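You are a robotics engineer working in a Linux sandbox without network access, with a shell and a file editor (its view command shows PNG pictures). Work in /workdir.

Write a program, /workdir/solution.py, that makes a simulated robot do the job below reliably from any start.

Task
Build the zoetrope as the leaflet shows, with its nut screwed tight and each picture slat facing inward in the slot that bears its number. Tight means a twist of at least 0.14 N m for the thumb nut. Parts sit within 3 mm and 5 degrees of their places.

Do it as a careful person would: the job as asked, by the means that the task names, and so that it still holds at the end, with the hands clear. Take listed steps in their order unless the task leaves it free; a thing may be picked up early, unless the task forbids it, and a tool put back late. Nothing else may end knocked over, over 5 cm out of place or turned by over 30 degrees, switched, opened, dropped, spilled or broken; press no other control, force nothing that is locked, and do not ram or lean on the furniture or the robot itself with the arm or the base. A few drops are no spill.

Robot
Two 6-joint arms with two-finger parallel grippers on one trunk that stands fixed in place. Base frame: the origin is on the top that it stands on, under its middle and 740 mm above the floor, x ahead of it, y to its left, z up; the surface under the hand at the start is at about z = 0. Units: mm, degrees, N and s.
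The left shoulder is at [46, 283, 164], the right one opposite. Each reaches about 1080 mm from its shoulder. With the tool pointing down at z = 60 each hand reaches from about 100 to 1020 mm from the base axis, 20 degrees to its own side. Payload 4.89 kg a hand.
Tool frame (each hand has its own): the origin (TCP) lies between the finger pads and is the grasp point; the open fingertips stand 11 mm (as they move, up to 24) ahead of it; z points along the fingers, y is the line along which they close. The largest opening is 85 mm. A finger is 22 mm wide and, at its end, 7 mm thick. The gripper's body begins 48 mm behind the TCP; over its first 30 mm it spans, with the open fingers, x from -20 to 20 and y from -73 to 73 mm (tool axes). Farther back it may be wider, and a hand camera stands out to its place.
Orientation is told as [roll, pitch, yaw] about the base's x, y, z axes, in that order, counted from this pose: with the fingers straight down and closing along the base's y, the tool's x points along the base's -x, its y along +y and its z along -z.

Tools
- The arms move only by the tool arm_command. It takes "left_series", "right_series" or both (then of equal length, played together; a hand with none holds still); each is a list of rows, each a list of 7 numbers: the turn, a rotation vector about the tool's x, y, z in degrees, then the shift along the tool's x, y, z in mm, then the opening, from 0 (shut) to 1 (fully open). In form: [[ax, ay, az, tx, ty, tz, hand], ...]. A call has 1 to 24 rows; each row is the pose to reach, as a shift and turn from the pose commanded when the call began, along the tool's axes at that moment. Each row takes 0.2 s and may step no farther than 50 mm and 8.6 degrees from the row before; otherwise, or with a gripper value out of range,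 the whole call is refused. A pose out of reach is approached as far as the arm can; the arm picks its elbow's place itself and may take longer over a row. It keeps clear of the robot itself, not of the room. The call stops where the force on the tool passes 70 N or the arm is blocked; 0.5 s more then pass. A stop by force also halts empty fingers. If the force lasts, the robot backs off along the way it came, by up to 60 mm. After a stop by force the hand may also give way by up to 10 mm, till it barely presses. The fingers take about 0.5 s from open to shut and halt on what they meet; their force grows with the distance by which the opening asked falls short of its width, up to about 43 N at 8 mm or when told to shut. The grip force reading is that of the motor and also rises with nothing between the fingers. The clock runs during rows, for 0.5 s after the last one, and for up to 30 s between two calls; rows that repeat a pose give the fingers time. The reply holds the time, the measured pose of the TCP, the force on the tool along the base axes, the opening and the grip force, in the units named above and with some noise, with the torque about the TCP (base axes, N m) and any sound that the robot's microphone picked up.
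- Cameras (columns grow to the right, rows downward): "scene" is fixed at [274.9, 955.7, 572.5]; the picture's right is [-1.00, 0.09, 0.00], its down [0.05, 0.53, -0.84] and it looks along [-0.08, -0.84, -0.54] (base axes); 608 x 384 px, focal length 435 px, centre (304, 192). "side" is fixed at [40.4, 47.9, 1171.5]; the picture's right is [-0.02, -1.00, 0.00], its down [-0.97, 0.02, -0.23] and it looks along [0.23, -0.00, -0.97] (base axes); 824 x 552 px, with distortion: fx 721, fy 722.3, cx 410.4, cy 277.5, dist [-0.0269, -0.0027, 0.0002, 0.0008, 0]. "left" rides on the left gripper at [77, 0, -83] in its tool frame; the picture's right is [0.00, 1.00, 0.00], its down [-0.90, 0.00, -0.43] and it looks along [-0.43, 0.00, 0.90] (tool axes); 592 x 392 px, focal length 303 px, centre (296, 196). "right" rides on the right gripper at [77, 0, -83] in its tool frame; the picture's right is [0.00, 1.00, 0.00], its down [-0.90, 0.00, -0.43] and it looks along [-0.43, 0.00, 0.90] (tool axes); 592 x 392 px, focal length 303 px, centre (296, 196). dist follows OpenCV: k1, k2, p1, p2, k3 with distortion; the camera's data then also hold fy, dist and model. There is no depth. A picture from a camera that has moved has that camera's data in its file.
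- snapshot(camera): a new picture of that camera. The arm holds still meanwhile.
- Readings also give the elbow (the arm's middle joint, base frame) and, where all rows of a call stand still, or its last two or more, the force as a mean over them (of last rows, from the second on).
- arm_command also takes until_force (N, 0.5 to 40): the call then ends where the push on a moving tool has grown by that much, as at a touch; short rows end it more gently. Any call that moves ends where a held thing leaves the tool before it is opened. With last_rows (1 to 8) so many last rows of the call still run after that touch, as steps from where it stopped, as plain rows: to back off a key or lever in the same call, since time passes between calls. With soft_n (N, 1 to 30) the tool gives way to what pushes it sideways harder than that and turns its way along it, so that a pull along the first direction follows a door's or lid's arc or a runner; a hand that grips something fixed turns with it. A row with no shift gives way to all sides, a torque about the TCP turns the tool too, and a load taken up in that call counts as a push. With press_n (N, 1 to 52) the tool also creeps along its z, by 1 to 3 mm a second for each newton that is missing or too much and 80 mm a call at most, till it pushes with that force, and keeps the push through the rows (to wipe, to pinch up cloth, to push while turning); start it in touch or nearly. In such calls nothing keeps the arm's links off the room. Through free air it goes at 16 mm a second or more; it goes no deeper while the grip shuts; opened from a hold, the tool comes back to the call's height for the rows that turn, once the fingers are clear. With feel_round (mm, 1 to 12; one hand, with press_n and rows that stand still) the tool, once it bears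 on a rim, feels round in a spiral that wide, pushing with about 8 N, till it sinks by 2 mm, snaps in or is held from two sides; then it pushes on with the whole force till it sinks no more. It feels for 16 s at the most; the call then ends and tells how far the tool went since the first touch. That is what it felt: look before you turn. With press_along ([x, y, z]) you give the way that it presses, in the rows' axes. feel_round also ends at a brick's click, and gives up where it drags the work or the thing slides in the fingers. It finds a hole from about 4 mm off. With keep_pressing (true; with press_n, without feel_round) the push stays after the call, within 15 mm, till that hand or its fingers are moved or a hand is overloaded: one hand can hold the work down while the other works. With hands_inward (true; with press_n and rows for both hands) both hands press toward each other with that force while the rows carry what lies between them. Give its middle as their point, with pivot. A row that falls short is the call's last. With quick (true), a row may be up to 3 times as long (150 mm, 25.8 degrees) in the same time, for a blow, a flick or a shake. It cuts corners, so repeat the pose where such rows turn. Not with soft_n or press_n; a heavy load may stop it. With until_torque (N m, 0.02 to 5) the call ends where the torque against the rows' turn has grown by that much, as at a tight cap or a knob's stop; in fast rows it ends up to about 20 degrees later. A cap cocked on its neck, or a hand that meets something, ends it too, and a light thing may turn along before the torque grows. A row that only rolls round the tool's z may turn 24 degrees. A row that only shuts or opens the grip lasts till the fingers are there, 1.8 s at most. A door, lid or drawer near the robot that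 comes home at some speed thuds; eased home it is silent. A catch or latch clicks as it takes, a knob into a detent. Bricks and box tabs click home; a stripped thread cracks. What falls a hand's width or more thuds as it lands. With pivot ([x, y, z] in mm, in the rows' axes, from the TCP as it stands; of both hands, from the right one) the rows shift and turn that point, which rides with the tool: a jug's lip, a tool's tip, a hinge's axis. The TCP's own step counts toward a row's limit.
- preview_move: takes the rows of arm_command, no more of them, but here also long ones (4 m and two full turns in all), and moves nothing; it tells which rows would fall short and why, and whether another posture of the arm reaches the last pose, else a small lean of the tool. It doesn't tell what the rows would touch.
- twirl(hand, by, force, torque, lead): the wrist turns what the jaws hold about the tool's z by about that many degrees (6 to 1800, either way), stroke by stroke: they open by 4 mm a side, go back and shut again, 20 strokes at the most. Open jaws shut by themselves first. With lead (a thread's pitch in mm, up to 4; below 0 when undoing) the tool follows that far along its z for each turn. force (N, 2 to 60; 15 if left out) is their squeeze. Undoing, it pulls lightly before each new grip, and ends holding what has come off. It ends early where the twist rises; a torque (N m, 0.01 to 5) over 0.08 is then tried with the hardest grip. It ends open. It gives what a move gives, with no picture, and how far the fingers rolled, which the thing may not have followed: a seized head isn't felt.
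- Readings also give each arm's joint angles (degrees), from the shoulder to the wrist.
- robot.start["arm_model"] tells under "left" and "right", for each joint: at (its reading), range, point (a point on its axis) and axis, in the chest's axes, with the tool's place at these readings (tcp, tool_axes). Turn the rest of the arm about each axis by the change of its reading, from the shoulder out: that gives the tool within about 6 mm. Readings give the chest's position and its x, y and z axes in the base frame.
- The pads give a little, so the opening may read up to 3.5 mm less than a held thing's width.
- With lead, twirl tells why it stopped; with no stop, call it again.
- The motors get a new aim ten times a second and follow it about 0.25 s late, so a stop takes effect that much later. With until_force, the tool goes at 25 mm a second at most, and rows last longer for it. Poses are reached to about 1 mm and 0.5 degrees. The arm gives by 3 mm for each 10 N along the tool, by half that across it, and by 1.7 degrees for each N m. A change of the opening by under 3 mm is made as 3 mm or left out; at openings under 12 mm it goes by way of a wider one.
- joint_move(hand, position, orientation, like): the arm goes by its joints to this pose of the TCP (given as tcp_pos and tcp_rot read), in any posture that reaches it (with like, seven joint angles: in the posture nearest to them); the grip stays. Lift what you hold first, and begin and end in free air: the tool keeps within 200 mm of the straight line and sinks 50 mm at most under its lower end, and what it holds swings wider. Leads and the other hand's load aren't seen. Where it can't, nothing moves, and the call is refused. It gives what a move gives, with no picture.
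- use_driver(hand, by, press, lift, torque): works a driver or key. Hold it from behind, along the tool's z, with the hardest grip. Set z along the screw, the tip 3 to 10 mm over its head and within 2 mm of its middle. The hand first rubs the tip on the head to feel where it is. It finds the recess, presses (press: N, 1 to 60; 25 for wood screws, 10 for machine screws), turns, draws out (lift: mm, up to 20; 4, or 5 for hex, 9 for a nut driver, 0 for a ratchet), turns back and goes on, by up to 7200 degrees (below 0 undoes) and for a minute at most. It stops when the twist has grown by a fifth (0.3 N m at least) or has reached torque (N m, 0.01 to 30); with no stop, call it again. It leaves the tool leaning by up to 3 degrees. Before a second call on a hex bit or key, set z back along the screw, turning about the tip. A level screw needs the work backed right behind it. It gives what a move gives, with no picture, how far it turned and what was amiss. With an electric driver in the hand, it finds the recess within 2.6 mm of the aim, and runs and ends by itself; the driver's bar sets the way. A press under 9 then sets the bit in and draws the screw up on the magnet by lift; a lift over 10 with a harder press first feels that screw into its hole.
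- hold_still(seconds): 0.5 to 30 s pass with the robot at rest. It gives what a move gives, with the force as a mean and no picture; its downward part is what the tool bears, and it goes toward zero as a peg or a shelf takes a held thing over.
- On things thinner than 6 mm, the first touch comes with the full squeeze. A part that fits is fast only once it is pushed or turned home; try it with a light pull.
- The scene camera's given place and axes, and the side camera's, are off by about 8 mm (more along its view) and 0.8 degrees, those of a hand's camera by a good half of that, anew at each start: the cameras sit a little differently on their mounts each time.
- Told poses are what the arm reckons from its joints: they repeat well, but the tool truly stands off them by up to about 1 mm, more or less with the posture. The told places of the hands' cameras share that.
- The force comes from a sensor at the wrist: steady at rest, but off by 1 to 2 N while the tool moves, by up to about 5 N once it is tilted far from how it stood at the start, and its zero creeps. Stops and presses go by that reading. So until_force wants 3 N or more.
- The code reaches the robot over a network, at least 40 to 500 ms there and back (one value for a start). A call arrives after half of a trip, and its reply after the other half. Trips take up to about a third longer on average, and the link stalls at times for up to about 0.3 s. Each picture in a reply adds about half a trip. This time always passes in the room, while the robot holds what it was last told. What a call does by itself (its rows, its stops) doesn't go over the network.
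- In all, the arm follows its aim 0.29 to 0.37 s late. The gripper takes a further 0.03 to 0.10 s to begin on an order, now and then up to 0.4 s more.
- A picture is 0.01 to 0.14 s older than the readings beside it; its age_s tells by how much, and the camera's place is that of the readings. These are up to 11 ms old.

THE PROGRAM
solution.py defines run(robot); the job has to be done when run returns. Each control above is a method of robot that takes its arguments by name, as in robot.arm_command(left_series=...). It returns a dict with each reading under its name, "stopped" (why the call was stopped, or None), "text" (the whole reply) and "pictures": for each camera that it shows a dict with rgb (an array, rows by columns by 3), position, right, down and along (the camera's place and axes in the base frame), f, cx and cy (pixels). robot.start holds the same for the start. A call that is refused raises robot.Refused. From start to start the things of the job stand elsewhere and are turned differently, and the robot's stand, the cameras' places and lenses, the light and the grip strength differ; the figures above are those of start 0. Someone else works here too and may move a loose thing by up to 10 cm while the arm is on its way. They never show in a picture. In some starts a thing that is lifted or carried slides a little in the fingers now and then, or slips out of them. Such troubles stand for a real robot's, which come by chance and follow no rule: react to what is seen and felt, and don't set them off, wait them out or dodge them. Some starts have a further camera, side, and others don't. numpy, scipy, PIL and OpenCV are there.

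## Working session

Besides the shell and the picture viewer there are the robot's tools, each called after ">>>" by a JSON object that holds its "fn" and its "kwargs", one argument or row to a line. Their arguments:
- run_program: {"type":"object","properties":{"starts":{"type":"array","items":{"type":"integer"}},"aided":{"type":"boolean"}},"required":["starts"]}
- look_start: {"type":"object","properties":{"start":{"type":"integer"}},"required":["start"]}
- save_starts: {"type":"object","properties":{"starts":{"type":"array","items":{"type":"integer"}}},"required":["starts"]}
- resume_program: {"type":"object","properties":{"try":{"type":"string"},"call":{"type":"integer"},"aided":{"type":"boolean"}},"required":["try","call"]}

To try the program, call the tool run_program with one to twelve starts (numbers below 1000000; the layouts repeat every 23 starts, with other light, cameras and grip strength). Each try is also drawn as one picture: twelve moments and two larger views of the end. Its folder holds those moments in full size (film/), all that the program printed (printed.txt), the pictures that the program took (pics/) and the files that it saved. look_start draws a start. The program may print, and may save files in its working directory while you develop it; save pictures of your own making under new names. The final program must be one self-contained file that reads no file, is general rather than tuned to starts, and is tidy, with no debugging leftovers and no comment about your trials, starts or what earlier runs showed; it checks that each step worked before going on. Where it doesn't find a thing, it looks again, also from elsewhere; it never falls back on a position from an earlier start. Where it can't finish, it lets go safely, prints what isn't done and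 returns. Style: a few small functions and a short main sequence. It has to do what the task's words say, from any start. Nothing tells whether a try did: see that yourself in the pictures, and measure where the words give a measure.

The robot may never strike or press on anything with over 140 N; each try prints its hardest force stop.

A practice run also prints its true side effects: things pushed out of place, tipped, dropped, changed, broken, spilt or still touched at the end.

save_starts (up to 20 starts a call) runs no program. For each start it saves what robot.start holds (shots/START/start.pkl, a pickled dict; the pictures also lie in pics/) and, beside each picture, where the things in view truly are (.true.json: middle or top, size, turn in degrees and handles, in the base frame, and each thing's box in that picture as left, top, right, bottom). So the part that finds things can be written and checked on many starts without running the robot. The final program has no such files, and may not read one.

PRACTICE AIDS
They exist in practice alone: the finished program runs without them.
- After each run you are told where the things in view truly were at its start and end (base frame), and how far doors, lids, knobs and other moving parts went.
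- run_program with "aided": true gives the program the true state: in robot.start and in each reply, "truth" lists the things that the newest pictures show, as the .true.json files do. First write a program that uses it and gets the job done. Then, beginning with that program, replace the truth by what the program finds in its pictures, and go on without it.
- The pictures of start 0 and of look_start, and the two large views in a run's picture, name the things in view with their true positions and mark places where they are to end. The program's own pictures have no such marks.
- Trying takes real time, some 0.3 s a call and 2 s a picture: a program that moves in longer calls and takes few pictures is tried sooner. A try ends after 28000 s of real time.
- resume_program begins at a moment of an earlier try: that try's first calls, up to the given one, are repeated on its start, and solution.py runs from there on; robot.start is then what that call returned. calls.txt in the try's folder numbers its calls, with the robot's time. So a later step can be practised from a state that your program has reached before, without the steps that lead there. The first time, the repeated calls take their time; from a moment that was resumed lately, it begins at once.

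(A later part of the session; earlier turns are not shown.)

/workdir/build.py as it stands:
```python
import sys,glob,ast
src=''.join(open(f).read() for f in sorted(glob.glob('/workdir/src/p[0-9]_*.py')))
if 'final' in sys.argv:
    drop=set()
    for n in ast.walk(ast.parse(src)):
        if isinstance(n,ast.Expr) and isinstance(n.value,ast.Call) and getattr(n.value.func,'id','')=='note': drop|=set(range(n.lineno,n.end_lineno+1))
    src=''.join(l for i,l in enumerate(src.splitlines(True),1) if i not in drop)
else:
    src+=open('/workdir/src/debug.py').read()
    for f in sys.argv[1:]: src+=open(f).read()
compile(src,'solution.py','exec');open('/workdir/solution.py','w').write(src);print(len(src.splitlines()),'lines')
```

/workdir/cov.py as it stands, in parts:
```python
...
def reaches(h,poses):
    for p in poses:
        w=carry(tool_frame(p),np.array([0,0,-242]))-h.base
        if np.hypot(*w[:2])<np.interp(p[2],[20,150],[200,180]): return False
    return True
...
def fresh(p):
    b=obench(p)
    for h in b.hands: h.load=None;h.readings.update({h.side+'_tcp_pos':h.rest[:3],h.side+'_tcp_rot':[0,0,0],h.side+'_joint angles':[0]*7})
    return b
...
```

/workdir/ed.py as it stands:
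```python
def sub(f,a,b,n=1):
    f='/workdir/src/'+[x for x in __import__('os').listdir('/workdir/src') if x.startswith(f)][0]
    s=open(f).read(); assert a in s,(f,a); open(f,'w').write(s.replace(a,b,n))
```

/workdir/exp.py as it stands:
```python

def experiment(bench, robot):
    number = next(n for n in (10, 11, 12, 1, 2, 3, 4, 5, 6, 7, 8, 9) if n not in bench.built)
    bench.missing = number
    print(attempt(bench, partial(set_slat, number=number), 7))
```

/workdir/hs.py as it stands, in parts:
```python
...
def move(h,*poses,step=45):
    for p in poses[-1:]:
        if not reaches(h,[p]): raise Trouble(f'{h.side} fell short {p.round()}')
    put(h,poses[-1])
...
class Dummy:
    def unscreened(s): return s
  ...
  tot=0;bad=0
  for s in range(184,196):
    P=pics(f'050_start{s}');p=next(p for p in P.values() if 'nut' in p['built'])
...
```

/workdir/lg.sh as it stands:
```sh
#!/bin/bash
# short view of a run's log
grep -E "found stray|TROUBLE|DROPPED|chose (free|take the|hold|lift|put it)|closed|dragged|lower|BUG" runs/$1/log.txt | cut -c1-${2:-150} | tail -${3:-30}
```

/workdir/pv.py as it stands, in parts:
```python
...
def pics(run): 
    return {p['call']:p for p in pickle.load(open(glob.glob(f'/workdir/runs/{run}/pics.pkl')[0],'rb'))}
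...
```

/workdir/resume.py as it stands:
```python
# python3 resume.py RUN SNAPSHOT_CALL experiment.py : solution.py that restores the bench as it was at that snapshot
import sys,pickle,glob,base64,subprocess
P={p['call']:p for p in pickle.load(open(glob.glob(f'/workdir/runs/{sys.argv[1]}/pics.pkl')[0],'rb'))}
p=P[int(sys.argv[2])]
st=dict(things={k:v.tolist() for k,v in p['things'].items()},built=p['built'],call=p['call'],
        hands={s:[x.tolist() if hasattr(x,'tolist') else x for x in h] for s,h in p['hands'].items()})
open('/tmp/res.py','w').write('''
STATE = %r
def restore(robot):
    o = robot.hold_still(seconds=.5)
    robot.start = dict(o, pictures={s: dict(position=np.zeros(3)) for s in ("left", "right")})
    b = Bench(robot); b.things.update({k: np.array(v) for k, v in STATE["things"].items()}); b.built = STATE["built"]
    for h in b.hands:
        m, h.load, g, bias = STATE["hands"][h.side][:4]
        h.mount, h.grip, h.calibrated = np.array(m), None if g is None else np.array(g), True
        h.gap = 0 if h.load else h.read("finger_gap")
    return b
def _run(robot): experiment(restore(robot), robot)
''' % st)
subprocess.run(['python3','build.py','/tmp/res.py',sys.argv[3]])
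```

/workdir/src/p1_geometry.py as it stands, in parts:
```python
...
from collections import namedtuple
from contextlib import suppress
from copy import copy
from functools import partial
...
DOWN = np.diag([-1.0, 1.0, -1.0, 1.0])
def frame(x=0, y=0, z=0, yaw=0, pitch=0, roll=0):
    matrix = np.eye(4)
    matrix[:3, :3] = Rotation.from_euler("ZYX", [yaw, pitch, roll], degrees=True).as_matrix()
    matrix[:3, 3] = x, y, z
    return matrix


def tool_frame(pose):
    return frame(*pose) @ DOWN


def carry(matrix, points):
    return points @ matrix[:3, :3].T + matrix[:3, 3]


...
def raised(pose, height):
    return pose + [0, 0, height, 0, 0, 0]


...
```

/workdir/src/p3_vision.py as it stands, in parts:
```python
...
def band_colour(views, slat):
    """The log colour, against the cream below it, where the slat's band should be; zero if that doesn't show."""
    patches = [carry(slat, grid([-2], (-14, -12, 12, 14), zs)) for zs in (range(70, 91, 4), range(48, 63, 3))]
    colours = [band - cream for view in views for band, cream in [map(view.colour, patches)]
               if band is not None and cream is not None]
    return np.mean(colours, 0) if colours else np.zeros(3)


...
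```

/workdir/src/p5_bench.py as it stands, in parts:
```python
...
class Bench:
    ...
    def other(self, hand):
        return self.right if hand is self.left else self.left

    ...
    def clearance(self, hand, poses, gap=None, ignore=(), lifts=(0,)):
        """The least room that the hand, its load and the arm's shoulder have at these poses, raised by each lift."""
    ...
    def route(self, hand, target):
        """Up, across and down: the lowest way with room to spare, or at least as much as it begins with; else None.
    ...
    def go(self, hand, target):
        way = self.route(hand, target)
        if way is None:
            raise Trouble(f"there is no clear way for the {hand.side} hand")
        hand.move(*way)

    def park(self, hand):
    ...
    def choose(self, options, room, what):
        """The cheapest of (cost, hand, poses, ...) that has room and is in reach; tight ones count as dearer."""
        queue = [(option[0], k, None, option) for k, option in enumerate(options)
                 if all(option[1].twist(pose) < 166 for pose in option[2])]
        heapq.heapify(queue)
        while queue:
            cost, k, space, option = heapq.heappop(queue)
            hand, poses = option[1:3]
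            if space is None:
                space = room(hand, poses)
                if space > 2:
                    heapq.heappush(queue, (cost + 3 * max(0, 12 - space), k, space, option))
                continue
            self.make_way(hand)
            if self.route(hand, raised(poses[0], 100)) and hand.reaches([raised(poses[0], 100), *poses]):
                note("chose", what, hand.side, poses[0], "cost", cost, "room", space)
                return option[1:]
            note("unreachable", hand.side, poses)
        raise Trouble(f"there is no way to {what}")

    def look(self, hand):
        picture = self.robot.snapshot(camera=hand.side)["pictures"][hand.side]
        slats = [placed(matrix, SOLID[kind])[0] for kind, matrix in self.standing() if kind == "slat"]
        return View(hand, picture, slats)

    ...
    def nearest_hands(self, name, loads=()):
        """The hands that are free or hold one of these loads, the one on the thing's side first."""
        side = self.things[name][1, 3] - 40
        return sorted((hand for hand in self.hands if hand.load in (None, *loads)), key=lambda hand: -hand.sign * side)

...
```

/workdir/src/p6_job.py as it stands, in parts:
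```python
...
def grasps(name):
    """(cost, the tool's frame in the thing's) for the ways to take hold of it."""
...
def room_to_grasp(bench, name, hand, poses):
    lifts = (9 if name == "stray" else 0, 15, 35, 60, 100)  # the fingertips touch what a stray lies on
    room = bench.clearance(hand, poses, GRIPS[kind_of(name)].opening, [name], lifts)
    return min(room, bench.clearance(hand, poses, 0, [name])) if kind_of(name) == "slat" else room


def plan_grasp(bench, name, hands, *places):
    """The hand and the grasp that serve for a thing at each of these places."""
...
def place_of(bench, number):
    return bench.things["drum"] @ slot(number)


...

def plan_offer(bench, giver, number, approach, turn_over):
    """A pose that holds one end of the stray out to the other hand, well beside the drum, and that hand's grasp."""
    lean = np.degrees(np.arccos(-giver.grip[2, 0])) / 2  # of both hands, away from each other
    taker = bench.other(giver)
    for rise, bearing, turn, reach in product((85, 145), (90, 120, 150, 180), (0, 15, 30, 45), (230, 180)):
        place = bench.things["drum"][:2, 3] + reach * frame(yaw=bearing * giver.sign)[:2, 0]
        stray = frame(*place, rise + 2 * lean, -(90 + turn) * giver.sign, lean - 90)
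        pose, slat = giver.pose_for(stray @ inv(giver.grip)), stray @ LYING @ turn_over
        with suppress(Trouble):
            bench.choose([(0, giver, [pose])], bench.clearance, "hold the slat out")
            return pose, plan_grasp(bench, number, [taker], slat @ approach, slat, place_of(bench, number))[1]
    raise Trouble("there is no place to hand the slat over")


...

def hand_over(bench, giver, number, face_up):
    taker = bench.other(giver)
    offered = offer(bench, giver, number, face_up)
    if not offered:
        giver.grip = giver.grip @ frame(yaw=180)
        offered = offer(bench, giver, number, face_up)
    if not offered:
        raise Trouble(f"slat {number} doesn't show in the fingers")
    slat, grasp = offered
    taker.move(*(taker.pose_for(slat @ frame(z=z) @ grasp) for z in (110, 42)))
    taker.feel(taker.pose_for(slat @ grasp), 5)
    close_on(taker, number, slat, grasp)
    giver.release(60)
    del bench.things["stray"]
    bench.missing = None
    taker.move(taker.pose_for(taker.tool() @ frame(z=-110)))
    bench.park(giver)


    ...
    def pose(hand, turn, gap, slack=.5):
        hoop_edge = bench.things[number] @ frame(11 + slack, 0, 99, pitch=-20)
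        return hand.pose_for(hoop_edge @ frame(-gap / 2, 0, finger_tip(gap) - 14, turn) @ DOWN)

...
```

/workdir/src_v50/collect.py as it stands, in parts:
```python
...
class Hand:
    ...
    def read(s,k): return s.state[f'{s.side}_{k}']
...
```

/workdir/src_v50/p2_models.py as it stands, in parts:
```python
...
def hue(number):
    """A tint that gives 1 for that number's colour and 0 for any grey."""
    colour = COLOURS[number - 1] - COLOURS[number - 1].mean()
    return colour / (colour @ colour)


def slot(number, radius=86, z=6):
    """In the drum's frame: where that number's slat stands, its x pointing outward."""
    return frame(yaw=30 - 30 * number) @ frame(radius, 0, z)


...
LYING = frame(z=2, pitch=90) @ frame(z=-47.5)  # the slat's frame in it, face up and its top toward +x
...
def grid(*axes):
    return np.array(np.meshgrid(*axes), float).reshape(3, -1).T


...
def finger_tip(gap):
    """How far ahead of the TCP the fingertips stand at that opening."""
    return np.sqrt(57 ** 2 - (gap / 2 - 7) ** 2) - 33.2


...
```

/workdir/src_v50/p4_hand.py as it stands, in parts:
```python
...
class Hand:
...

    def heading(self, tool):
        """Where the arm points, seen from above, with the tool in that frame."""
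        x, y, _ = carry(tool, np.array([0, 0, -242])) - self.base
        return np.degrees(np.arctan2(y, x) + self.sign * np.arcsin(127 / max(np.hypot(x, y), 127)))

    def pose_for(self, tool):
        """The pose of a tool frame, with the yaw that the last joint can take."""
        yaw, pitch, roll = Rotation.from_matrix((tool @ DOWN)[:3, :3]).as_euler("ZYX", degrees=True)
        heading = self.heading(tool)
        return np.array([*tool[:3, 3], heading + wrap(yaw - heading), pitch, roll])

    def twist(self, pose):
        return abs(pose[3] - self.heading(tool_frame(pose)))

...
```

View /workdir/v/a.png

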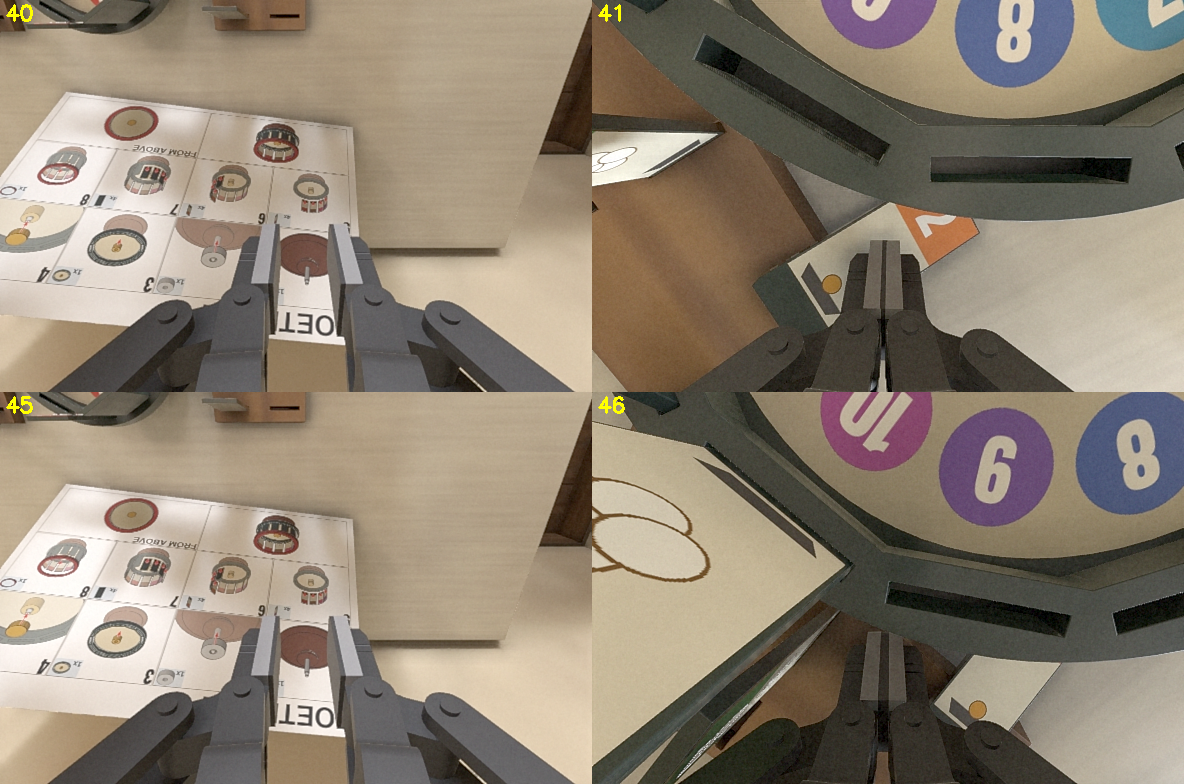

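View /workdir/runs/053_start191/film.png

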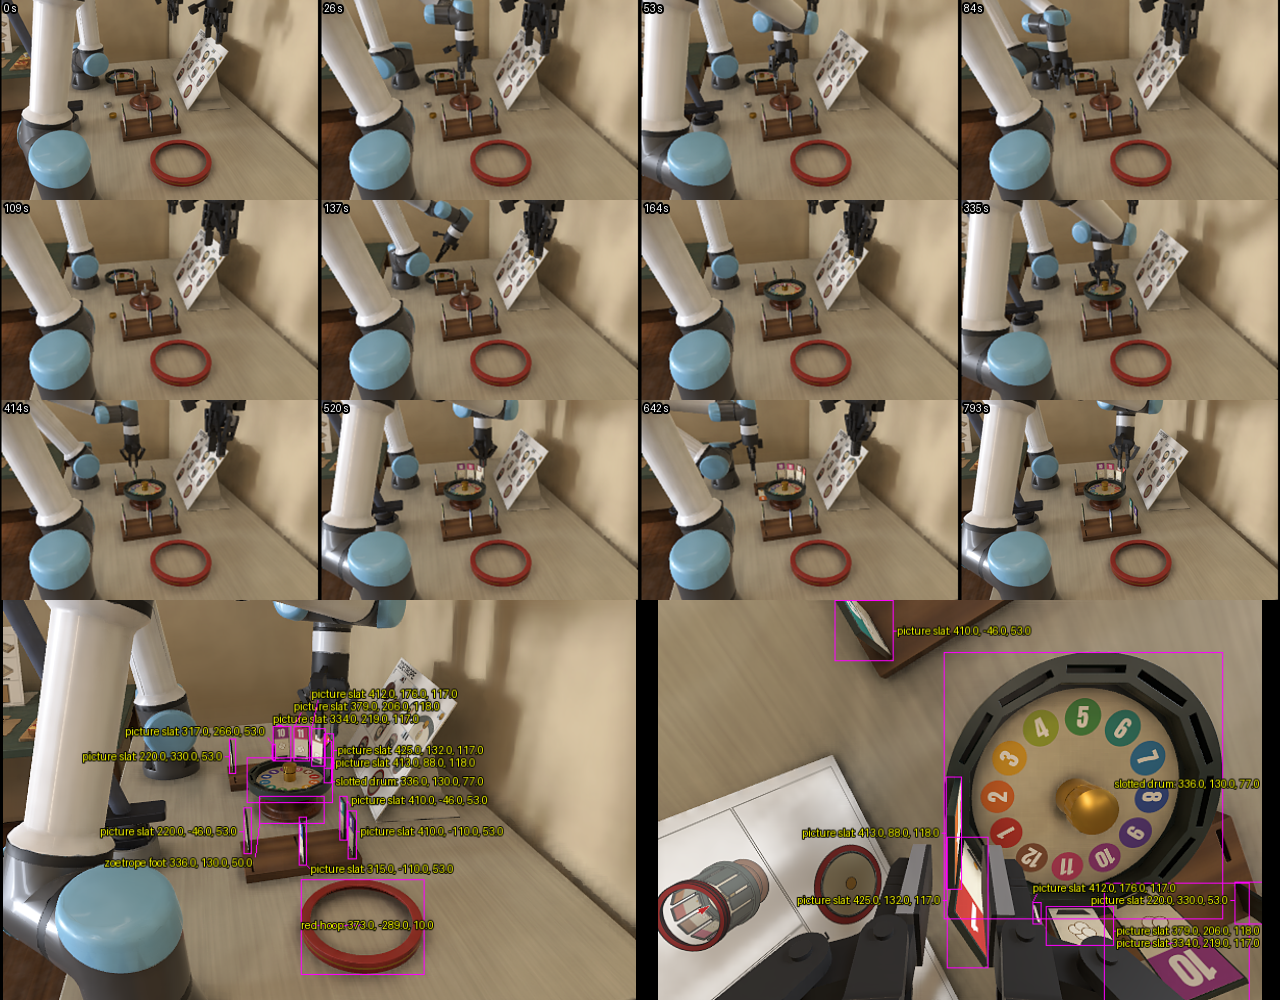

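```bash
cd /workdir && export OMP_NUM_THREADS=1 && grep "preview" runs/054_start189/log.txt | sed 's/.*preview //; s/short by.*//' | sed 's/row [0-9, ]*//g' | sort | uniq -c | sort -rn | head -5; python3 - <<'E'
from ed import sub
sub('p5','''        hand.move(*way)
''','''        for pose in way:  # leg by leg: an arm that has fallen short of one must not go on with the next
            hand.move(pose)
''')
sub('p5','''            if self.route(hand, raised(poses[0], 100)) and hand.reaches([raised(poses[0], 100), *poses]):
''','''            first, last = raised(poses[0], 100), raised(poses[-1], 100)
            if self.route(hand, first) and hand.reaches([first, *poses, last]):
''')
sub('p4','''    def heading(self, tool):
        """Where the arm points, seen from above, with the tool in that frame."""
        x, y, _ = carry(tool, np.array([0, 0, -242])) - self.base
''','''    def wrist(self, tool):
        """Where the wrist is from the arm's base, seen from above, with the tool in that frame."""
        return (carry(tool, np.array([0, 0, -242])) - self.base)[:2]

    def heading(self, tool):
        """Where the arm then points."""
        x, y = self.wrist(tool)
''')
f='src/p6_job.py';s=open(f).read()
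a=s.index('def plan_offer(bench');b=s.index('def hand_over(')
s=s[:a]+'''def room_to_receive(bench, taker, number, *places):
    """The room that the hand will have to take the slat at these places, with its arm not too folded."""
    ways = [[taker.pose_for(place @ grasp) for place in places] for cost, grasp in grasps(number) if cost == 0]
    return max((room_to_grasp(bench, number, taker, way) for way in ways
                if all(taker.twist(pose) < 166 and norm(taker.wrist(tool_frame(pose))) > 210 for pose in way)),
               default=0)


def offer(bench, giver, number, face_up):
    """Holds one end of the stray out to the other hand, well beside the drum.

    Returns the slat's frame and that hand's grasp, if this end is the top.
    """
    def places(pose):  # the picture of a slat that is face down is looked at from below
        slat = tool_frame(pose) @ giver.grip @ LYING @ frame(yaw=0 if face_up else 180)
        return slat @ frame(0 if face_up else -90, 0, 125), slat, place_of(bench, number)

    def room(hand, poses):
        return min(bench.clearance(hand, poses), room_to_receive(bench, taker, number, *places(poses[0])))

    taker = bench.other(giver)
    lean = np.degrees(np.arccos(-giver.grip[2, 0])) / 2  # of both hands, away from each other
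    options = [(rise + bearing / 2 + turn / 2 - reach / 5, giver, [giver.pose_for(stray @ inv(giver.grip))])
               for rise, bearing, turn, reach in product((85, 145), (90, 120, 150, 180), (0, 15, 30, 45), (230, 180))
               for place in [bench.things["drum"][:2, 3] + reach * frame(yaw=bearing * giver.sign)[:2, 0]]
               for stray in [frame(*place, rise + 2 * lean, -(90 + turn) * giver.sign, lean - 90)]]
    _, (pose,) = bench.choose(options, room, "hand the slat over")
    bench.go(giver, pose)
    approach, slat, target = places(giver.pose())
    _, grasp = plan_grasp(bench, number, [taker], approach, slat, target)
    bench.go(taker, taker.pose_for(approach @ grasp))
    if face_up or band_colour([bench.look(taker).unscreened()], slat) @ hue(number) > .25:
        return slat, grasp


'''+s[b:]
open(f,'w').write(s)
sub('p1','from contextlib import suppress\n','')
E
time python3 hs.py 6
```

```text
     62 left hand would fall short: (: the arm would meet the other arm; 
     23 right hand would fall short: (: the arm would meet the other arm; 
      4 left hand would fall short: (: the arm would meet the robot's body; 
0
   2
   left -30 True there is no way to hand the slat over []
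   left -30 False there is no way to hand the slat over []
1
   5
   left 0 False there is no way to hand the slat over []
   left -15 True there is no way to hand the slat over []
   left -15 False there is no way to hand the slat over []
   left -30 True there is no way to hand the slat over []
   left -30 False there is no way to hand the slat over []
2
   0
3
   0
4
   0
5
   0
6
   5
   left 0 False there is no way to hand the slat over []
   left -15 True there is no way to hand the slat over []
   left -15 False there is no way to hand the slat over []
   left -30 True there is no way to hand the slat over []
   left -30 False there is no way to hand the slat over []
7
   0
8
   0
9
   2
   left -30 True there is no way to hand the slat over []
   left -30 False there is no way to hand the slat over []
10
   0
11
   0
14 of 240
Counter({('right', np.False_, False): 120, ('left', np.False_, False): 103, ('left', np.False_, True): 3})
real	2m2.161s
user	2m1.273s
sys	0m0.359s
```

```bash
cd /workdir && export OMP_NUM_THREADS=1 && python3 - <<'E'
from ed import sub
sub('p6','> 210 for pose in way','> 185 for pose in way')
sub('p6','product((85, 145), (90, 120, 150, 180), (0, 15, 30, 45), (230, 180))','product((85, 145), range(90, 181, 15), (0, 15, 30, 45), (230, 180))')
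E
sed -i 's/for s in range(184,196):/for s in [184+int(x) for x in sys.argv[2:]] or range(184,196):/' hs.py; time python3 hs.py 6 0 1 6 9
```

```text
0
   2
   left -30 True there is no way to hand the slat over []
   left -30 False there is no way to hand the slat over []
1
   5
   left 0 False there is no way to hand the slat over []
   left -15 True there is no way to hand the slat over []
   left -15 False there is no way to hand the slat over []
   left -30 True there is no way to hand the slat over []
   left -30 False there is no way to hand the slat over []
6
   5
   left 0 False there is no way to hand the slat over []
   left -15 True there is no way to hand the slat over []
   left -15 False there is no way to hand the slat over []
   left -30 True there is no way to hand the slat over []
   left -30 False there is no way to hand the slat over []
9
   2
   left -30 True there is no way to hand the slat over []
   left -30 False there is no way to hand the slat over []
14 of 80
Counter({('right', np.False_, False): 40, ('left', np.False_, False): 23, ('left', np.False_, True): 3})
real	2m0.607s
user	1m59.921s
sys	0m0.163s
```

```bash
cd /workdir && export OMP_NUM_THREADS=1 && cat > hs2.py <<'E'
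from hs import *
P=pics('050_start185');p=next(p for p in P.values() if 'nut' in p['built'])
for pitch,face_up in ((0,False),(-15,True)):
    b=fresh(p);g=b.left;t=b.right;number=5
    for n in (10,11,12,1,2,3,4): b.things[n]=b.things['drum']@slot(n);b.built.append(n)
    b.missing=number;b.things['stray']=frame(430,280)
    g.load='stray';g.gap=27;g.grip=inv(frame(0,yaw=180*(pitch<0))@frame(z=0,pitch=abs(pitch))@frame(z=20)@DOWN)
    lean=np.degrees(np.arccos(-g.grip[2, 0])) / 2
    print(b.things['drum'][:2,3],lean)
    for rise,bearing,turn,reach in product((85,),(90,120,150),(0,30),(230,180)):
        place=b.things["drum"][:2, 3] + reach * frame(yaw=bearing)[:2, 0]
        stray=frame(*place, rise + 2 * lean, -(90 + turn), lean - 90);pose=g.pose_for(stray@inv(g.grip))
        slat=stray@LYING@frame(yaw=0 if face_up else 180);pl=(slat @ frame(0 if face_up else -90, 0, 125), slat, place_of(b, number))
        w=[[t.pose_for(x@gr) for x in pl] for c,gr in grasps(5) if c==0]
        print(bearing,turn,reach,pose.round(),'giver',round(b.clearance(g,[pose])),'tw',round(g.twist(pose)),'wr',round(norm(g.wrist(tool_frame(pose)))),'taker',[([round(t.twist(q)) for q in y],round(norm(t.wrist(tool_frame(y[0])))),round(room_to_grasp(b,5,t,y))) for y in w])
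E
python3 hs2.py
```

```text
[292.84  63.4 ] 45.0
90 0 230 [293. 308. 189. -90. -45.  -0.] giver -15 tw 136 wr 240 taker [([140, 127, 115], 432, 11), ([40, 53, 65], 432, 11)]
90 0 180 [293. 258. 189. -90. -45.  -0.] giver -16 tw 125 wr 233 taker [([146, 131, 115], 391, 11), ([34, 49, 65], 391, 11)]
90 30 230 [ 300.  306.  189. -120.  -45.    0.] giver -13 tw 149 wr 327 taker [([86, 87, 115], 415, 11), ([94, 93, 65], 415, 11)]
90 30 180 [ 300.  256.  189. -120.  -45.    0.] giver 0 tw 140 wr 326 taker [([89, 90, 115], 365, 11), ([91, 90, 65], 365, 11)]
120 0 230 [178. 277. 189. 270. -45.  -0.] giver 10 tw 167 wr 121 taker [([131, 118, 115], 353, 11), ([49, 62, 65], 353, 11)]
120 0 180 [203. 233. 189. -90. -45.  -0.] giver -5 tw 146 wr 144 taker [([139, 124, 115], 323, 11), ([41, 56, 65], 323, 11)]
120 30 230 [ 185.  275.  189. -120.  -45.    0.] giver -16 tw 158 wr 210 taker [([71, 76, 115], 384, -55), ([109, 104, 65], 384, -55)]
120 30 180 [ 210.  232.  189. -120.  -45.    0.] giver -5 tw 142 wr 239 taker [([77, 81, 115], 338, -22), ([103, 99, 65], 338, -22)]
150 0 230 [ 94. 193. 189. -90. -45.  -0.] giver -15 tw 121 wr 66 taker [([128, 113, 115], 251, 6), ([52, 67, 65], 251, 6)]
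150 0 180 [137. 168. 189. -90. -45.  -0.] giver -16 tw 133 wr 112 taker [([141, 121, 115], 237, 11), ([39, 59, 65], 237, 11)]
150 30 230 [ 101.  191.  189. -120.  -45.    0.] giver -9 tw 145 wr 150 taker [([57, 68, 115], 328, -56), ([123, 112, 65], 328, -56)]
150 30 180 [ 144.  166.  189. -120.  -45.    0.] giver 28 tw 127 wr 200 taker [([66, 75, 115], 288, -46), ([114, 105, 65], 288, -46)]
[292.84  63.4 ] 52.50000000000001
90 0 230 [293. 309. 202.  90.  52.   0.] giver -12 tw 40 wr 247 taker [([43, 51, 115], 456, 11), ([137, 129, 65], 456, 11)]
90 0 180 [293. 259. 202.  90.  52.   0.] giver -16 tw 50 wr 235 taker [([38, 47, 115], 414, 11), ([142, 133, 65], 414, 11)]
90 30 230 [301. 307. 202.  60.  52.  -0.] giver -15 tw 29 wr 341 taker [([94, 93, 115], 441, 11), ([86, 87, 65], 441, 11)]
90 30 180 [301. 257. 202.  60.  52.  -0.] giver -5 tw 37 wr 337 taker [([90, 90, 115], 392, 11), ([90, 90, 65], 392, 11)]
120 0 230 [178. 278. 202.  90.  52.   0.] giver 5 tw 15 wr 128 taker [([52, 60, 115], 380, 11), ([128, 120, 65], 380, 11)]
120 0 180 [203. 235. 202.  90.  52.   0.] giver 11 tw 25 wr 143 taker [([44, 54, 115], 349, 11), ([136, 126, 65], 349, 11)]
120 30 230 [186. 276. 202.  60.  52.  -0.] giver -16 tw 19 wr 223 taker [([108, 104, 115], 407, -54), ([72, 76, 65], 407, -54)]
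120 30 180 [211. 233. 202.  60.  52.  -0.] giver -10 tw 34 wr 248 taker [([102, 99, 115], 361, -22), ([78, 81, 65], 361, -22)]
150 0 230 [ 94. 194. 202.  90.  52.   0.] giver -16 tw 45 wr 48 taker [([56, 65, 115], 279, -11), ([124, 115, 65], 279, 0)]
150 0 180 [137. 169. 202.  90.  52.   0.] giver -10 tw 37 wr 97 taker [([44, 57, 115], 264, 11), ([136, 123, 65], 264, 11)]
150 30 230 [102. 192. 202.  60.  52.  -0.] giver -16 tw 27 wr 151 taker [([120, 113, 115], 344, -50), ([60, 67, 65], 344, -50)]
150 30 180 [145. 167. 202.  60.  52.  -0.] giver 13 tw 46 wr 201 taker [([111, 106, 115], 307, -46), ([69, 74, 65], 307, -46)]
```

```bash
cd /workdir && export OMP_NUM_THREADS=1 && python3 - <<'E'
from ed import sub
sub('p6','''    options = [(rise + bearing / 2 + turn / 2 - reach / 5, giver, [giver.pose_for(stray @ inv(giver.grip))])
               for rise, bearing, turn, reach in product((85, 145), range(90, 181, 15), (0, 15, 30, 45), (230, 180))
               for place in [bench.things["drum"][:2, 3] + reach * frame(yaw=bearing * giver.sign)[:2, 0]]
''','''    options = [(rise + abs(bearing) / 2 + turn / 2 - reach / 5, giver, [giver.pose_for(stray @ inv(giver.grip))])
               for rise, bearing, turn, reach in product((85, 145), range(-30, 91, 15), (0, 15, 30, 45), (230, 175))
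               for place in [bench.things["drum"][:2, 3] + reach * frame(yaw=(90 + bearing) * giver.sign)[:2, 0]]
''')
sub('p6','''        return min(bench.clearance(hand, poses), room_to_receive(bench, taker, number, *places(poses[0])))
''','''        own = bench.clearance(hand, poses)
        return min(own, room_to_receive(bench, taker, number, *places(poses[0]))) if own > 0 else own
''')
E
time python3 hs.py 6
```

```text
0
   0
1
   0
2
   0
3
   0
4
   0
5
   0
6
   0
7
   0
8
   0
9
   0
10
   0
11
   0
0 of 240
Counter({('left', np.False_, False): 120, ('right', np.False_, False): 120})
real	1m43.301s
user	1m42.166s
sys	0m0.253s
```

```bash
cd /workdir && export OMP_NUM_THREADS=1 && python3 resume.py 050_start191 266 exp.py
```

```text
1598 lines
```

>>> {"fn": "resume_program", "kwargs": {
  "try": "050_start191",
  "call": 266,
  "aided": true
}}

```text
start 191: the program ran to its end; ended at 886 s after 288 calls; force stops 0; side effects: none; picture: runs/055_start191/film.png
truly, at the start (base frame, mm): zoetrope foot middle [337.0, 130.0, 50.0], turned -104.0 degrees; steel collar middle [165.0, 145.0, 7.0], turned -56.0 degrees; slotted drum middle [260.0, 462.0, 13.0], turned -90.0 degrees; picture slat middle [315.0, -46.0, 53.0], turned -90.0 degrees; picture slat middle [220.0, 266.0, 53.0], turned -90.0 degrees; picture slat middle [410.0, 266.0, 53.0], turned -90.0 degrees; picture slat middle [220.0, -46.0, 53.0], turned -90.0 degrees; picture slat middle [315.0, 266.0, 53.0], turned -90.0 degrees; picture slat middle [410.0, -46.0, 53.0], turned -90.0 degrees; picture slat middle [220.0, 330.0, 53.0], turned -90.0 degrees; picture slat middle [315.0, -110.0, 53.0], turned -90.0 degrees; picture slat middle [410.0, -110.0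, 53.0], turned -90.0 degrees; picture slat middle [315.0, 330.0, 53.0], turned -90.0 degrees; picture slat middle [220.0, -110.0, 53.0], turned -90.0 degrees; picture slat middle [410.0, 330.0, 53.0], turned -90.0 degrees; red hoop middle [373.0, -289.0, 10.0], turned -125.0 degrees
truly, at the end (base frame, mm): zoetrope foot middle [336.0, 130.0, 50.0], turned -104.0 degrees; slotted drum middle [336.0, 130.0, 77.0], turned -90.0 degrees; picture slat middle [425.0, 130.0, 117.0], turned -90.0 degrees; picture slat middle [258.0, 223.0, 16.0], turned 177.0 degrees; picture slat middle [410.0, 266.0, 53.0], turned -90.0 degrees; picture slat middle [220.0, -46.0, 53.0], turned -90.0 degrees; picture slat middle [315.0, 266.0, 53.0], turned -90.0 degrees; picture slat middle [410.0, -46.0, 53.0], turned -90.0 degrees; picture slat middle [220.0, 330.0, 53.0], turned -90.0 degrees; picture slat middle [315.0, -110.0, 53.0], turned -90.0 degrees; picture slat middle [410.0, -110.0, 53.0], turned -90.0 degrees; picture slat middle [335.0, 216.0, 118.0], turned 0.0 degrees; picture slat middle [379.0, 204.0, 118.0], turned -30.0 degrees; picture slat middle [413.0, 175.0, 117.0], turned -60.0 degrees; red hoop middle [373.0, -289.0, 10.0], turned -125.0 degrees; thumb nut middle [336.0, 130.0, 100.0], turned 33.0 degrees
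there is no way to free the slat
```

```bash
cd /workdir && export OMP_NUM_THREADS=1 && ./lg.sh 055_start191; python3 resume.py 050_start185 220 exp.py
```

```text
562 #8 found stray <[248.3 222.8 16.9 -9.57 -9.61 98.3]> tipped 0.46 TRUE [[[258.0 223.0 16.0] 177.0 107]]
585 #18 found stray <[257.9 223.5 13.4 -92.9 15.4 1.27]> True 1.08 TRUE [[[258.0 223.0 16.0] 177.0 107]]
609 #48 TROUBLE Trouble('there is no way to free the slat') [0 0]
631 #58 found stray <[257.6 223.7 12.8 -92.8 14.8 0.47]> True 1.11 TRUE [[[258.0 223.0 16.0] 177.0 107]]
654 #88 TROUBLE Trouble('there is no way to free the slat') [0 0]
676 #98 found stray <[258.0 223.9 13.5 -92.8 15.3 1.18]> True 1.10 TRUE [[[258.0 223.0 16.0] 177.0 107]]
699 #128 TROUBLE Trouble('there is no way to free the slat') [0 0]
721 #138 found stray <[257.9 223.9 13.8 -92.8 15.2 1.30]> True 1.12 TRUE [[[258.0 223.0 16.0] 177.0 107]]
744 #168 TROUBLE Trouble('there is no way to free the slat') [0 0]
766 #178 found stray <[257.8 223.9 13.1 -92.9 15.0 0.91]> True 1.11 TRUE [[[258.0 223.0 16.0] 177.0 107]]
788 #208 TROUBLE Trouble('there is no way to free the slat') [0 0]
810 #218 found stray <[257.8 223.9 13.6 -92.8 15.2 0.63]> True 1.13 TRUE [[[258.0 223.0 16.0] 177.0 107]]
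833 #248 TROUBLE Trouble('there is no way to free the slat') [0 0]
855 #258 found stray <[257.9 223.7 13.0 -93.0 14.6 0.50]> True 1.13 TRUE [[[258.0 223.0 16.0] 177.0 107]]
878 #288 TROUBLE Trouble('there is no way to free the slat') [0 0]
1598 lines
```

>>> {"fn": "resume_program", "kwargs": {
  "try": "050_start185",
  "call": 220,
  "aided": true
}}

```text
start 185: the program ran to its end; ended at 563 s after 62 calls; force stops 0; side effects: none; picture: runs/056_start185/film.png
truly, at the start (base frame, mm): zoetrope foot middle [293.0, 63.0, 50.0], turned -102.0 degrees; steel collar middle [106.0, 98.0, 7.0], turned -120.0 degrees; slotted drum middle [257.0, 464.0, 13.0], turned -120.0 degrees; picture slat middle [265.0, -96.0, 53.0], turned -90.0 degrees; picture slat middle [170.0, 216.0, 53.0], turned -90.0 degrees; picture slat middle [360.0, 216.0, 53.0], turned -90.0 degrees; picture slat middle [170.0, -96.0, 53.0], turned -90.0 degrees; picture slat middle [265.0, 216.0, 53.0], turned -90.0 degrees; picture slat middle [360.0, -96.0, 53.0], turned -90.0 degrees; picture slat middle [170.0, 280.0, 53.0], turned -90.0 degrees; picture slat middle [265.0, -160.0, 53.0], turned -90.0 degrees; picture slat middle [360.0, -160.0, 53.0], turned -90.0 degrees; picture slat middle [265.0, 280.0, 53.0], turned -90.0 degrees; picture slat middle [170.0, -160.0, 53.0], turned -90.0 degrees; picture slat middle [360.0, 280.0, 53.0], turned -90.0 degrees; red hoop middle [266.0, -344.0, 10.0], turned -92.0 degrees
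truly, at the end (base frame, mm): zoetrope foot middle [293.0, 63.0, 50.0], turned -101.0 degrees; slotted drum middle [292.0, 63.0, 77.0], turned -120.0 degrees; picture slat middle [265.0, -96.0, 53.0], turned -90.0 degrees; picture slat middle [170.0, 216.0, 53.0], turned -90.0 degrees; picture slat middle [360.0, 216.0, 53.0], turned -90.0 degrees; picture slat middle [170.0, -96.0, 53.0], turned -90.0 degrees; picture slat middle [265.0, 216.0, 53.0], turned -90.0 degrees; picture slat middle [360.0, -96.0, 53.0], turned -90.0 degrees; picture slat middle [170.0, 280.0, 53.0], turned -90.0 degrees; picture slat middle [265.0, -160.0, 53.0], turned -90.0 degrees; picture slat middle [360.0, -160.0, 53.0], turned -90.0 degrees; picture slat middle [336.0, 139.0, 118.0], turned -30.0 degrees; picture slat middle [366.0, 106.0, 118.0], turned -60.0 degrees; picture slat middle [381.0, 64.0, 117.0], turned -90.0 degrees; red hoop middle [266.0, -344.0, 10.0], turned -92.0 degrees; thumb nut middle [293.0, 63.0, 100.0], turned -39.0 degrees
None
```

```bash
cd /workdir && export OMP_NUM_THREADS=1 && ./lg.sh 056_start185;  python3 resume.py 050_start187 244 exp.py
```

```text
461 #8 found stray <[360.5 280.2 52.5 0.12 0.00 0.00]> tipped 0 TRUE [[[302.0 280.0 21.0] -92.0 90]]
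481 #18 found stray <[302.7 279.5 18.0 -1.66 -0.59 -1.49]> False 0.98 TRUE [[[302.0 280.0 21.0] -92.0 90]]
481 #19 chose take the stray left [302.5 279.6 36.9 -1.66 -0.59 -0.00] cost 22.6 room 4.49
498 #25 closed stray 36.0 23.6 [-0.20 -0.10 1.00]
498 #26 pic closed
508 #33 chose take the slat right [281.0 135.4 230.7 135.1 0.28 -44.7] cost 8.84 room 10.7
533 #44 chose take the slat right [280.5 135.6 229.0 134.9 0.00 -44.9] cost 8.82 room 10.7
546 #51 closed 12 4.10 24.6 [0.60 -1.60 -3.30]
561 #60 lower 12 [0 0] short 0.64
1598 lines
```

>>> {"fn": "resume_program", "kwargs": {
  "try": "050_start187",
  "call": 244,
  "aided": true
}}

```text
start 187: the program ran to its end; ended at 624 s after 76 calls; force stops 0; side effects: none; picture: runs/057_start187/film.png
truly, at the start (base frame, mm): zoetrope foot middle [322.0, 113.0, 50.0], turned -85.0 degrees; steel collar middle [191.0, 178.0, 7.0], turned -70.0 degrees; slotted drum middle [275.0, 469.0, 13.0], turned -88.0 degrees; picture slat middle [315.0, -46.0, 53.0], turned -90.0 degrees; picture slat middle [220.0, 266.0, 53.0], turned -90.0 degrees; picture slat middle [410.0, 266.0, 53.0], turned -90.0 degrees; picture slat middle [220.0, -46.0, 53.0], turned -90.0 degrees; picture slat middle [315.0, 266.0, 53.0], turned -90.0 degrees; picture slat middle [410.0, -46.0, 53.0], turned -90.0 degrees; picture slat middle [220.0, 330.0, 53.0], turned -90.0 degrees; picture slat middle [315.0, -110.0, 53.0], turned -90.0 degrees; picture slat middle [410.0, -110.0, 53.0], turned -90.0 degrees; picture slat middle [315.0, 330.0, 53.0], turned -90.0 degrees; picture slat middle [220.0, -110.0, 53.0], turned -90.0 degrees; picture slat middle [410.0, 330.0, 53.0], turned -90.0 degrees; red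 hoop middle [203.0, -257.0, 10.0], turned -89.0 degrees
truly, at the end (base frame, mm): zoetrope foot middle [321.0, 112.0, 50.0], turned -85.0 degrees; steel collar middle [321.0, 112.0, 57.0], turned -75.0 degrees; slotted drum middle [321.0, 112.0, 77.0], turned -90.0 degrees; picture slat middle [315.0, -46.0, 53.0], turned -90.0 degrees; picture slat middle [220.0, 266.0, 53.0], turned -90.0 degrees; picture slat middle [408.0, 266.0, 53.0], turned -90.0 degrees; picture slat middle [220.0, -46.0, 53.0], turned -90.0 degrees; picture slat middle [315.0, 266.0, 53.0], turned -90.0 degrees; picture slat middle [410.0, -46.0, 53.0], turned -90.0 degrees; picture slat middle [220.0, 330.0, 53.0], turned -90.0 degrees; picture slat middle [315.0, -110.0, 53.0], turned -90.0 degrees; picture slat middle [410.0, -110.0, 53.0], turned -90.0 degrees; picture slat middle [321.0, 201.0, 117.0], turned 0.0 degrees; picture slat middle [363.0, 183.0, 117.0], turned -30.0 degrees; picture slat middle [396.0, 155.0, 118.0], turned -60.0 degrees; red hoop middle [203.0, -257.0, 10.0], turned -89.0 degrees
None
```

```bash
cd /workdir && export OMP_NUM_THREADS=1 && ./lg.sh 057_start187
```

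```text
502 #8 found stray <[411.3 305.6 52.3 -1.23 3.05 40.7]> tipped 0.68 TRUE [[[412.0 306.0 51.0] -92.0 43]]
502 #9 chose lift the slat left [410.9 315.7 55.6 -91.2 0.00 0.00] cost 18.8 room 11.1
520 #14 closed 12 4.40 36.1 [-0.50 -0.30 0.40]
520 #15 pic closed
522 #22 chose put it down left [150.8 61.1 46.5 -0.08 0.18 -25.0] cost 19.8 room 16.2
554 #40 found stray <[166.7 81.9 -1.49 35.7 -0.60 -0.82]> True 1.15 TRUE [[[165.0 81.0 2.00] -54.0 90]]
567 #44 chose take the stray left [166.5 81.7 17.4 -144.3 0.60 0.00] cost 6.15 room 13.0
579 #50 closed stray 35.9 39.5 [0.60 -0.10 0.40]
579 #51 pic closed
592 #59 chose take the slat right [406.3 200.2 291.9 -14.9 0.21 45.2] cost 7.72 room 10.7
602 #64 closed 12 4.00 35.8 [2.80 1.40 1.40]
621 #74 lower 12 [0 0] short 0.33
```

```bash
cd /workdir && export OMP_NUM_THREADS=1 && python3 - <<'E'
from ed import sub
sub('p6','''    top, hands = carry(bench.things["stray"], np.array([0, 0, 3])), bench.nearest_hands("stray")
    starts = [(40 * rank + pitch / 2 + hand.twist(start) / 15, hand, start)
              for (rank, hand), yaw, pitch in product(enumerate(hands), range(0, 360, 15), (0, 15, 30, 40))
              for tips in [frame(*top, yaw, pitch) @ frame(-11 * (pitch > 0), 0, finger_tip(0))]
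              for start in [hand.pose_for(tips @ DOWN)]]
''','''    hands, tops = bench.nearest_hands("stray"), carry(bench.things["stray"], grid((0, -28, 28), [0], [3]))
    starts = [(60 * rank + norm(top - tops[0]) / 2 + pitch / 2 + hand.twist(start) / 15, hand, start)
              for (rank, hand), top, yaw, pitch in product(enumerate(hands), tops, range(0, 360, 15), (0, 20, 40))
              for tips in [frame(*top, yaw, pitch) @ frame(-11 * (pitch > 0), 0, finger_tip(0))]
              for start in [hand.pose_for(tips @ DOWN)]]
''')
E
python3 resume.py 050_start191 266 exp.py
```

```text
1598 lines
```

>>> {"fn": "resume_program", "kwargs": {
  "try": "050_start191",
  "call": 266,
  "aided": true
}}

```text
start 191: the program ran to its end; ended at 781 s after 113 calls; force stops 0; side effects: none; picture: runs/058_start191/film.png
truly, at the start (base frame, mm): zoetrope foot middle [337.0, 130.0, 50.0], turned -104.0 degrees; steel collar middle [165.0, 145.0, 7.0], turned -56.0 degrees; slotted drum middle [260.0, 462.0, 13.0], turned -90.0 degrees; picture slat middle [315.0, -46.0, 53.0], turned -90.0 degrees; picture slat middle [220.0, 266.0, 53.0], turned -90.0 degrees; picture slat middle [410.0, 266.0, 53.0], turned -90.0 degrees; picture slat middle [220.0, -46.0, 53.0], turned -90.0 degrees; picture slat middle [315.0, 266.0, 53.0], turned -90.0 degrees; picture slat middle [410.0, -46.0, 53.0], turned -90.0 degrees; picture slat middle [220.0, 330.0, 53.0], turned -90.0 degrees; picture slat middle [315.0, -110.0, 53.0], turned -90.0 degrees; picture slat middle [410.0, -110.0, 53.0], turned -90.0 degrees; picture slat middle [315.0, 330.0, 53.0], turned -90.0 degrees; picture slat middle [220.0, -110.0, 53.0], turned -90.0 degrees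; picture slat middle [410.0, 330.0, 53.0], turned -90.0 degrees; red hoop middle [373.0, -289.0, 10.0], turned -125.0 degrees
truly, at the end (base frame, mm): zoetrope foot middle [336.0, 130.0, 50.0], turned -104.0 degrees; slotted drum middle [336.0, 130.0, 77.0], turned -89.0 degrees; picture slat middle [425.0, 131.0, 117.0], turned -89.0 degrees; picture slat middle [412.0, 88.0, 118.0], turned -119.0 degrees; picture slat middle [410.0, 266.0, 53.0], turned -90.0 degrees; picture slat middle [220.0, -46.0, 53.0], turned -90.0 degrees; picture slat middle [315.0, 266.0, 53.0], turned -90.0 degrees; picture slat middle [410.0, -46.0, 53.0], turned -90.0 degrees; picture slat middle [220.0, 330.0, 53.0], turned -90.0 degrees; picture slat middle [315.0, -110.0, 53.0], turned -90.0 degrees; picture slat middle [410.0, -110.0, 53.0], turned -90.0 degrees; picture slat middle [335.0, 213.0, 117.0], turned 1.0 degrees; picture slat middle [380.0, 208.0, 117.0], turned -29.0 degrees; picture slat middle [413.0, 176.0, 117.0], turned -59.0 degrees; red hoop middle [373.0, -289.0, 10.0], turned -125.0 degrees; thumb nut middle [336.0, 130.0, 100.0], turned 33.0 degrees
None
```

```bash
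cd /workdir && export OMP_NUM_THREADS=1 && ./lg.sh 058_start191; python3 resume.py 050_start184 268 exp.py
```

```text
562 #8 found stray <[248.3 222.8 16.9 -9.57 -9.61 98.3]> tipped 0.46 TRUE [[[258.0 223.0 16.0] 177.0 107]]
585 #18 found stray <[258.0 223.5 13.2 -93.1 15.4 0.55]> True 1.09 TRUE [[[258.0 223.0 16.0] 177.0 107]]
585 #21 chose free the slat left [259.5 249.7 46.9 -30.0 0.00 0.00] cost 75.2 room 2.01
617 #26 dragged [-77.9 -45.0 0.00 0.00 0.00 0.00] [0.28 0.44 -11.5 0.00 -0.10 -0.20] [0.40 0.40 -0.30]
618 #29 TROUBLE Trouble('there is no way to take the stray') [0 0]
636 #40 found stray <[264.7 194.9 5.44 87.0 -13.3 19.7]> False 0.68 TRUE [[[231.0 206.0 13.0] 177.0 103]]
676 #50 found stray <[230.8 207.1 10.3 -92.9 12.2 0.49]> True 1.06 TRUE [[[231.0 206.0 13.0] 177.0 103]]
676 #51 chose take the stray left [232.6 243.2 39.6 87.1 2.79 -0.01] cost 126.9 room 5.55
690 #57 closed stray 36.0 42.4 [-0.20 -0.20 0.30]
690 #58 pic closed
692 #62 TROUBLE Trouble('the slat is held too near its end to be handed over') [0 0]
696 #65 chose put it down left [341.9 420.0 23.8 0.03 15.0 0.00] cost 22.0 room 12.5
724 #81 found stray <[299.0 420.7 -0.91 -180.0 -0.72 0.02]> True 1.11 TRUE [[[300.0 420.0 2.00] 90.0 90]]
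724 #84 chose take the stray left [311.2 420.7 17.8 0.03 0.72 -0.00] cost 14.0 room 24.1
742 #90 closed stray 36.0 34.9 [0.30 0.00 0.30]
742 #91 pic closed
750 #97 chose take the slat right [452.3 215.3 292.8 -0.07 0.07 44.8] cost 6.39 room 10.7
761 #102 closed 2 4.10 38.7 [-0.10 2.50 2.00]
778 #111 lower 2 [0 0] short -0.30
1598 lines
```

>>> {"fn": "resume_program", "kwargs": {
  "try": "050_start184",
  "call": 268,
  "aided": true
}}

```text
start 184: the program ran to its end; ended at 792 s after 185 calls; force stops 0; side effects: none; picture: runs/059_start184/film.png
truly, at the start (base frame, mm): zoetrope foot middle [294.0, 30.0, 50.0], turned -105.0 degrees; steel collar middle [145.0, 112.0, 7.0], turned -75.0 degrees; slotted drum middle [313.0, 429.0, 13.0], turned -96.0 degrees; picture slat middle [265.0, -96.0, 53.0], turned -90.0 degrees; picture slat middle [170.0, 216.0, 53.0], turned -90.0 degrees; picture slat middle [360.0, 216.0, 53.0], turned -90.0 degrees; picture slat middle [170.0, -96.0, 53.0], turned -90.0 degrees; picture slat middle [265.0, 216.0, 53.0], turned -90.0 degrees; picture slat middle [360.0, -96.0, 53.0], turned -90.0 degrees; picture slat middle [170.0, 280.0, 53.0], turned -90.0 degrees; picture slat middle [265.0, -160.0, 53.0], turned -90.0 degrees; picture slat middle [360.0, -160.0, 53.0], turned -90.0 degrees; picture slat middle [265.0, 280.0, 53.0], turned -90.0 degrees; picture slat middle [170.0, -160.0, 53.0], turned -90.0 degrees; picture slat middle [360.0, 280.0, 53.0], turned -90.0 degrees; red hoop middle [286.0, -341.0, 10.0], turned -62.0 degrees
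truly, at the end (base frame, mm): zoetrope foot middle [294.0, 29.0, 50.0], turned -105.0 degrees; steel collar middle [294.0, 29.0, 57.0], turned -75.0 degrees; slotted drum middle [293.0, 29.0, 77.0], turned -104.0 degrees; picture slat middle [380.0, 7.0, 117.0], turned -104.0 degrees; picture slat middle [355.0, -31.0, 118.0], turned -134.0 degrees; picture slat middle [360.0, 216.0, 53.0], turned -90.0 degrees; picture slat middle [170.0, -96.0, 53.0], turned -90.0 degrees; picture slat middle [265.0, 216.0, 53.0], turned -90.0 degrees; picture slat middle [360.0, -96.0, 53.0], turned -90.0 degrees; picture slat middle [170.0, 280.0, 53.0], turned -90.0 degrees; picture slat middle [265.0, -160.0, 53.0], turned -90.0 degrees; picture slat middle [360.0, -160.0, 53.0], turned -90.0 degrees; picture slat middle [314.0, 110.0, 117.0], turned -14.0 degrees; picture slat middle [353.0, 91.0, 118.0], turned -44.0 degrees; picture slat middle [377.0, 53.0, 118.0], turned -74.0 degrees; red hoop middle [286.0, -341.0, 10.0], turned -62.0 degrees
None
```

```bash
cd /workdir && export OMP_NUM_THREADS=1 && ./lg.sh 059_start184
```

```text
610 #8 found stray <[169.7 216.0 52.5 -0.04 0.00 0.00]> tipped 0 TRUE [[[109.0 218.0 11.0] -90.0 101]]
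634 #18 found stray <[109.5 218.2 8.54 0.35 -12.0 -3.24]> False 0.93 TRUE [[[109.0 218.0 11.0] -90.0 101]]
650 #119 chose free the slat left [108.3 220.5 37.2 -75.0 20.0 -0.00] cost 21.7 room 21.7
696 #124 dragged [0.00 -30.0 0.00 0.00 0.00 0.00] [0.50 -0.81 1.11 -0.30 0.30 0.20] [-0.10 0.40 -0.50]
698 #127 TROUBLE Trouble('there is no way to take the stray') [0 0]
716 #138 found stray <[107.0 208.2 -1.27 179.9 1.14 5.66]> False 0.84 TRUE [[[107.0 208.0 2.00] -90.0 90]]
731 #154 chose take the stray left [124.2 208.2 20.1 -0.07 13.9 -0.01] cost 46.7 room 6.06
744 #160 closed stray 36.0 27.4 [0.00 0.10 -0.10]
744 #161 pic closed
752 #167 chose take the slat right [248.0 40.1 219.8 150.2 -0.12 -52.4] cost 10.7 room 10.7
768 #174 closed 2 3.90 24.3 [-1.30 1.50 4.30]
788 #183 lower 2 [0 0] short 0.16
```

```bash
cd /workdir && export OMP_NUM_THREADS=1 && python3 build.py drops.py
```

```text
1604 lines
```

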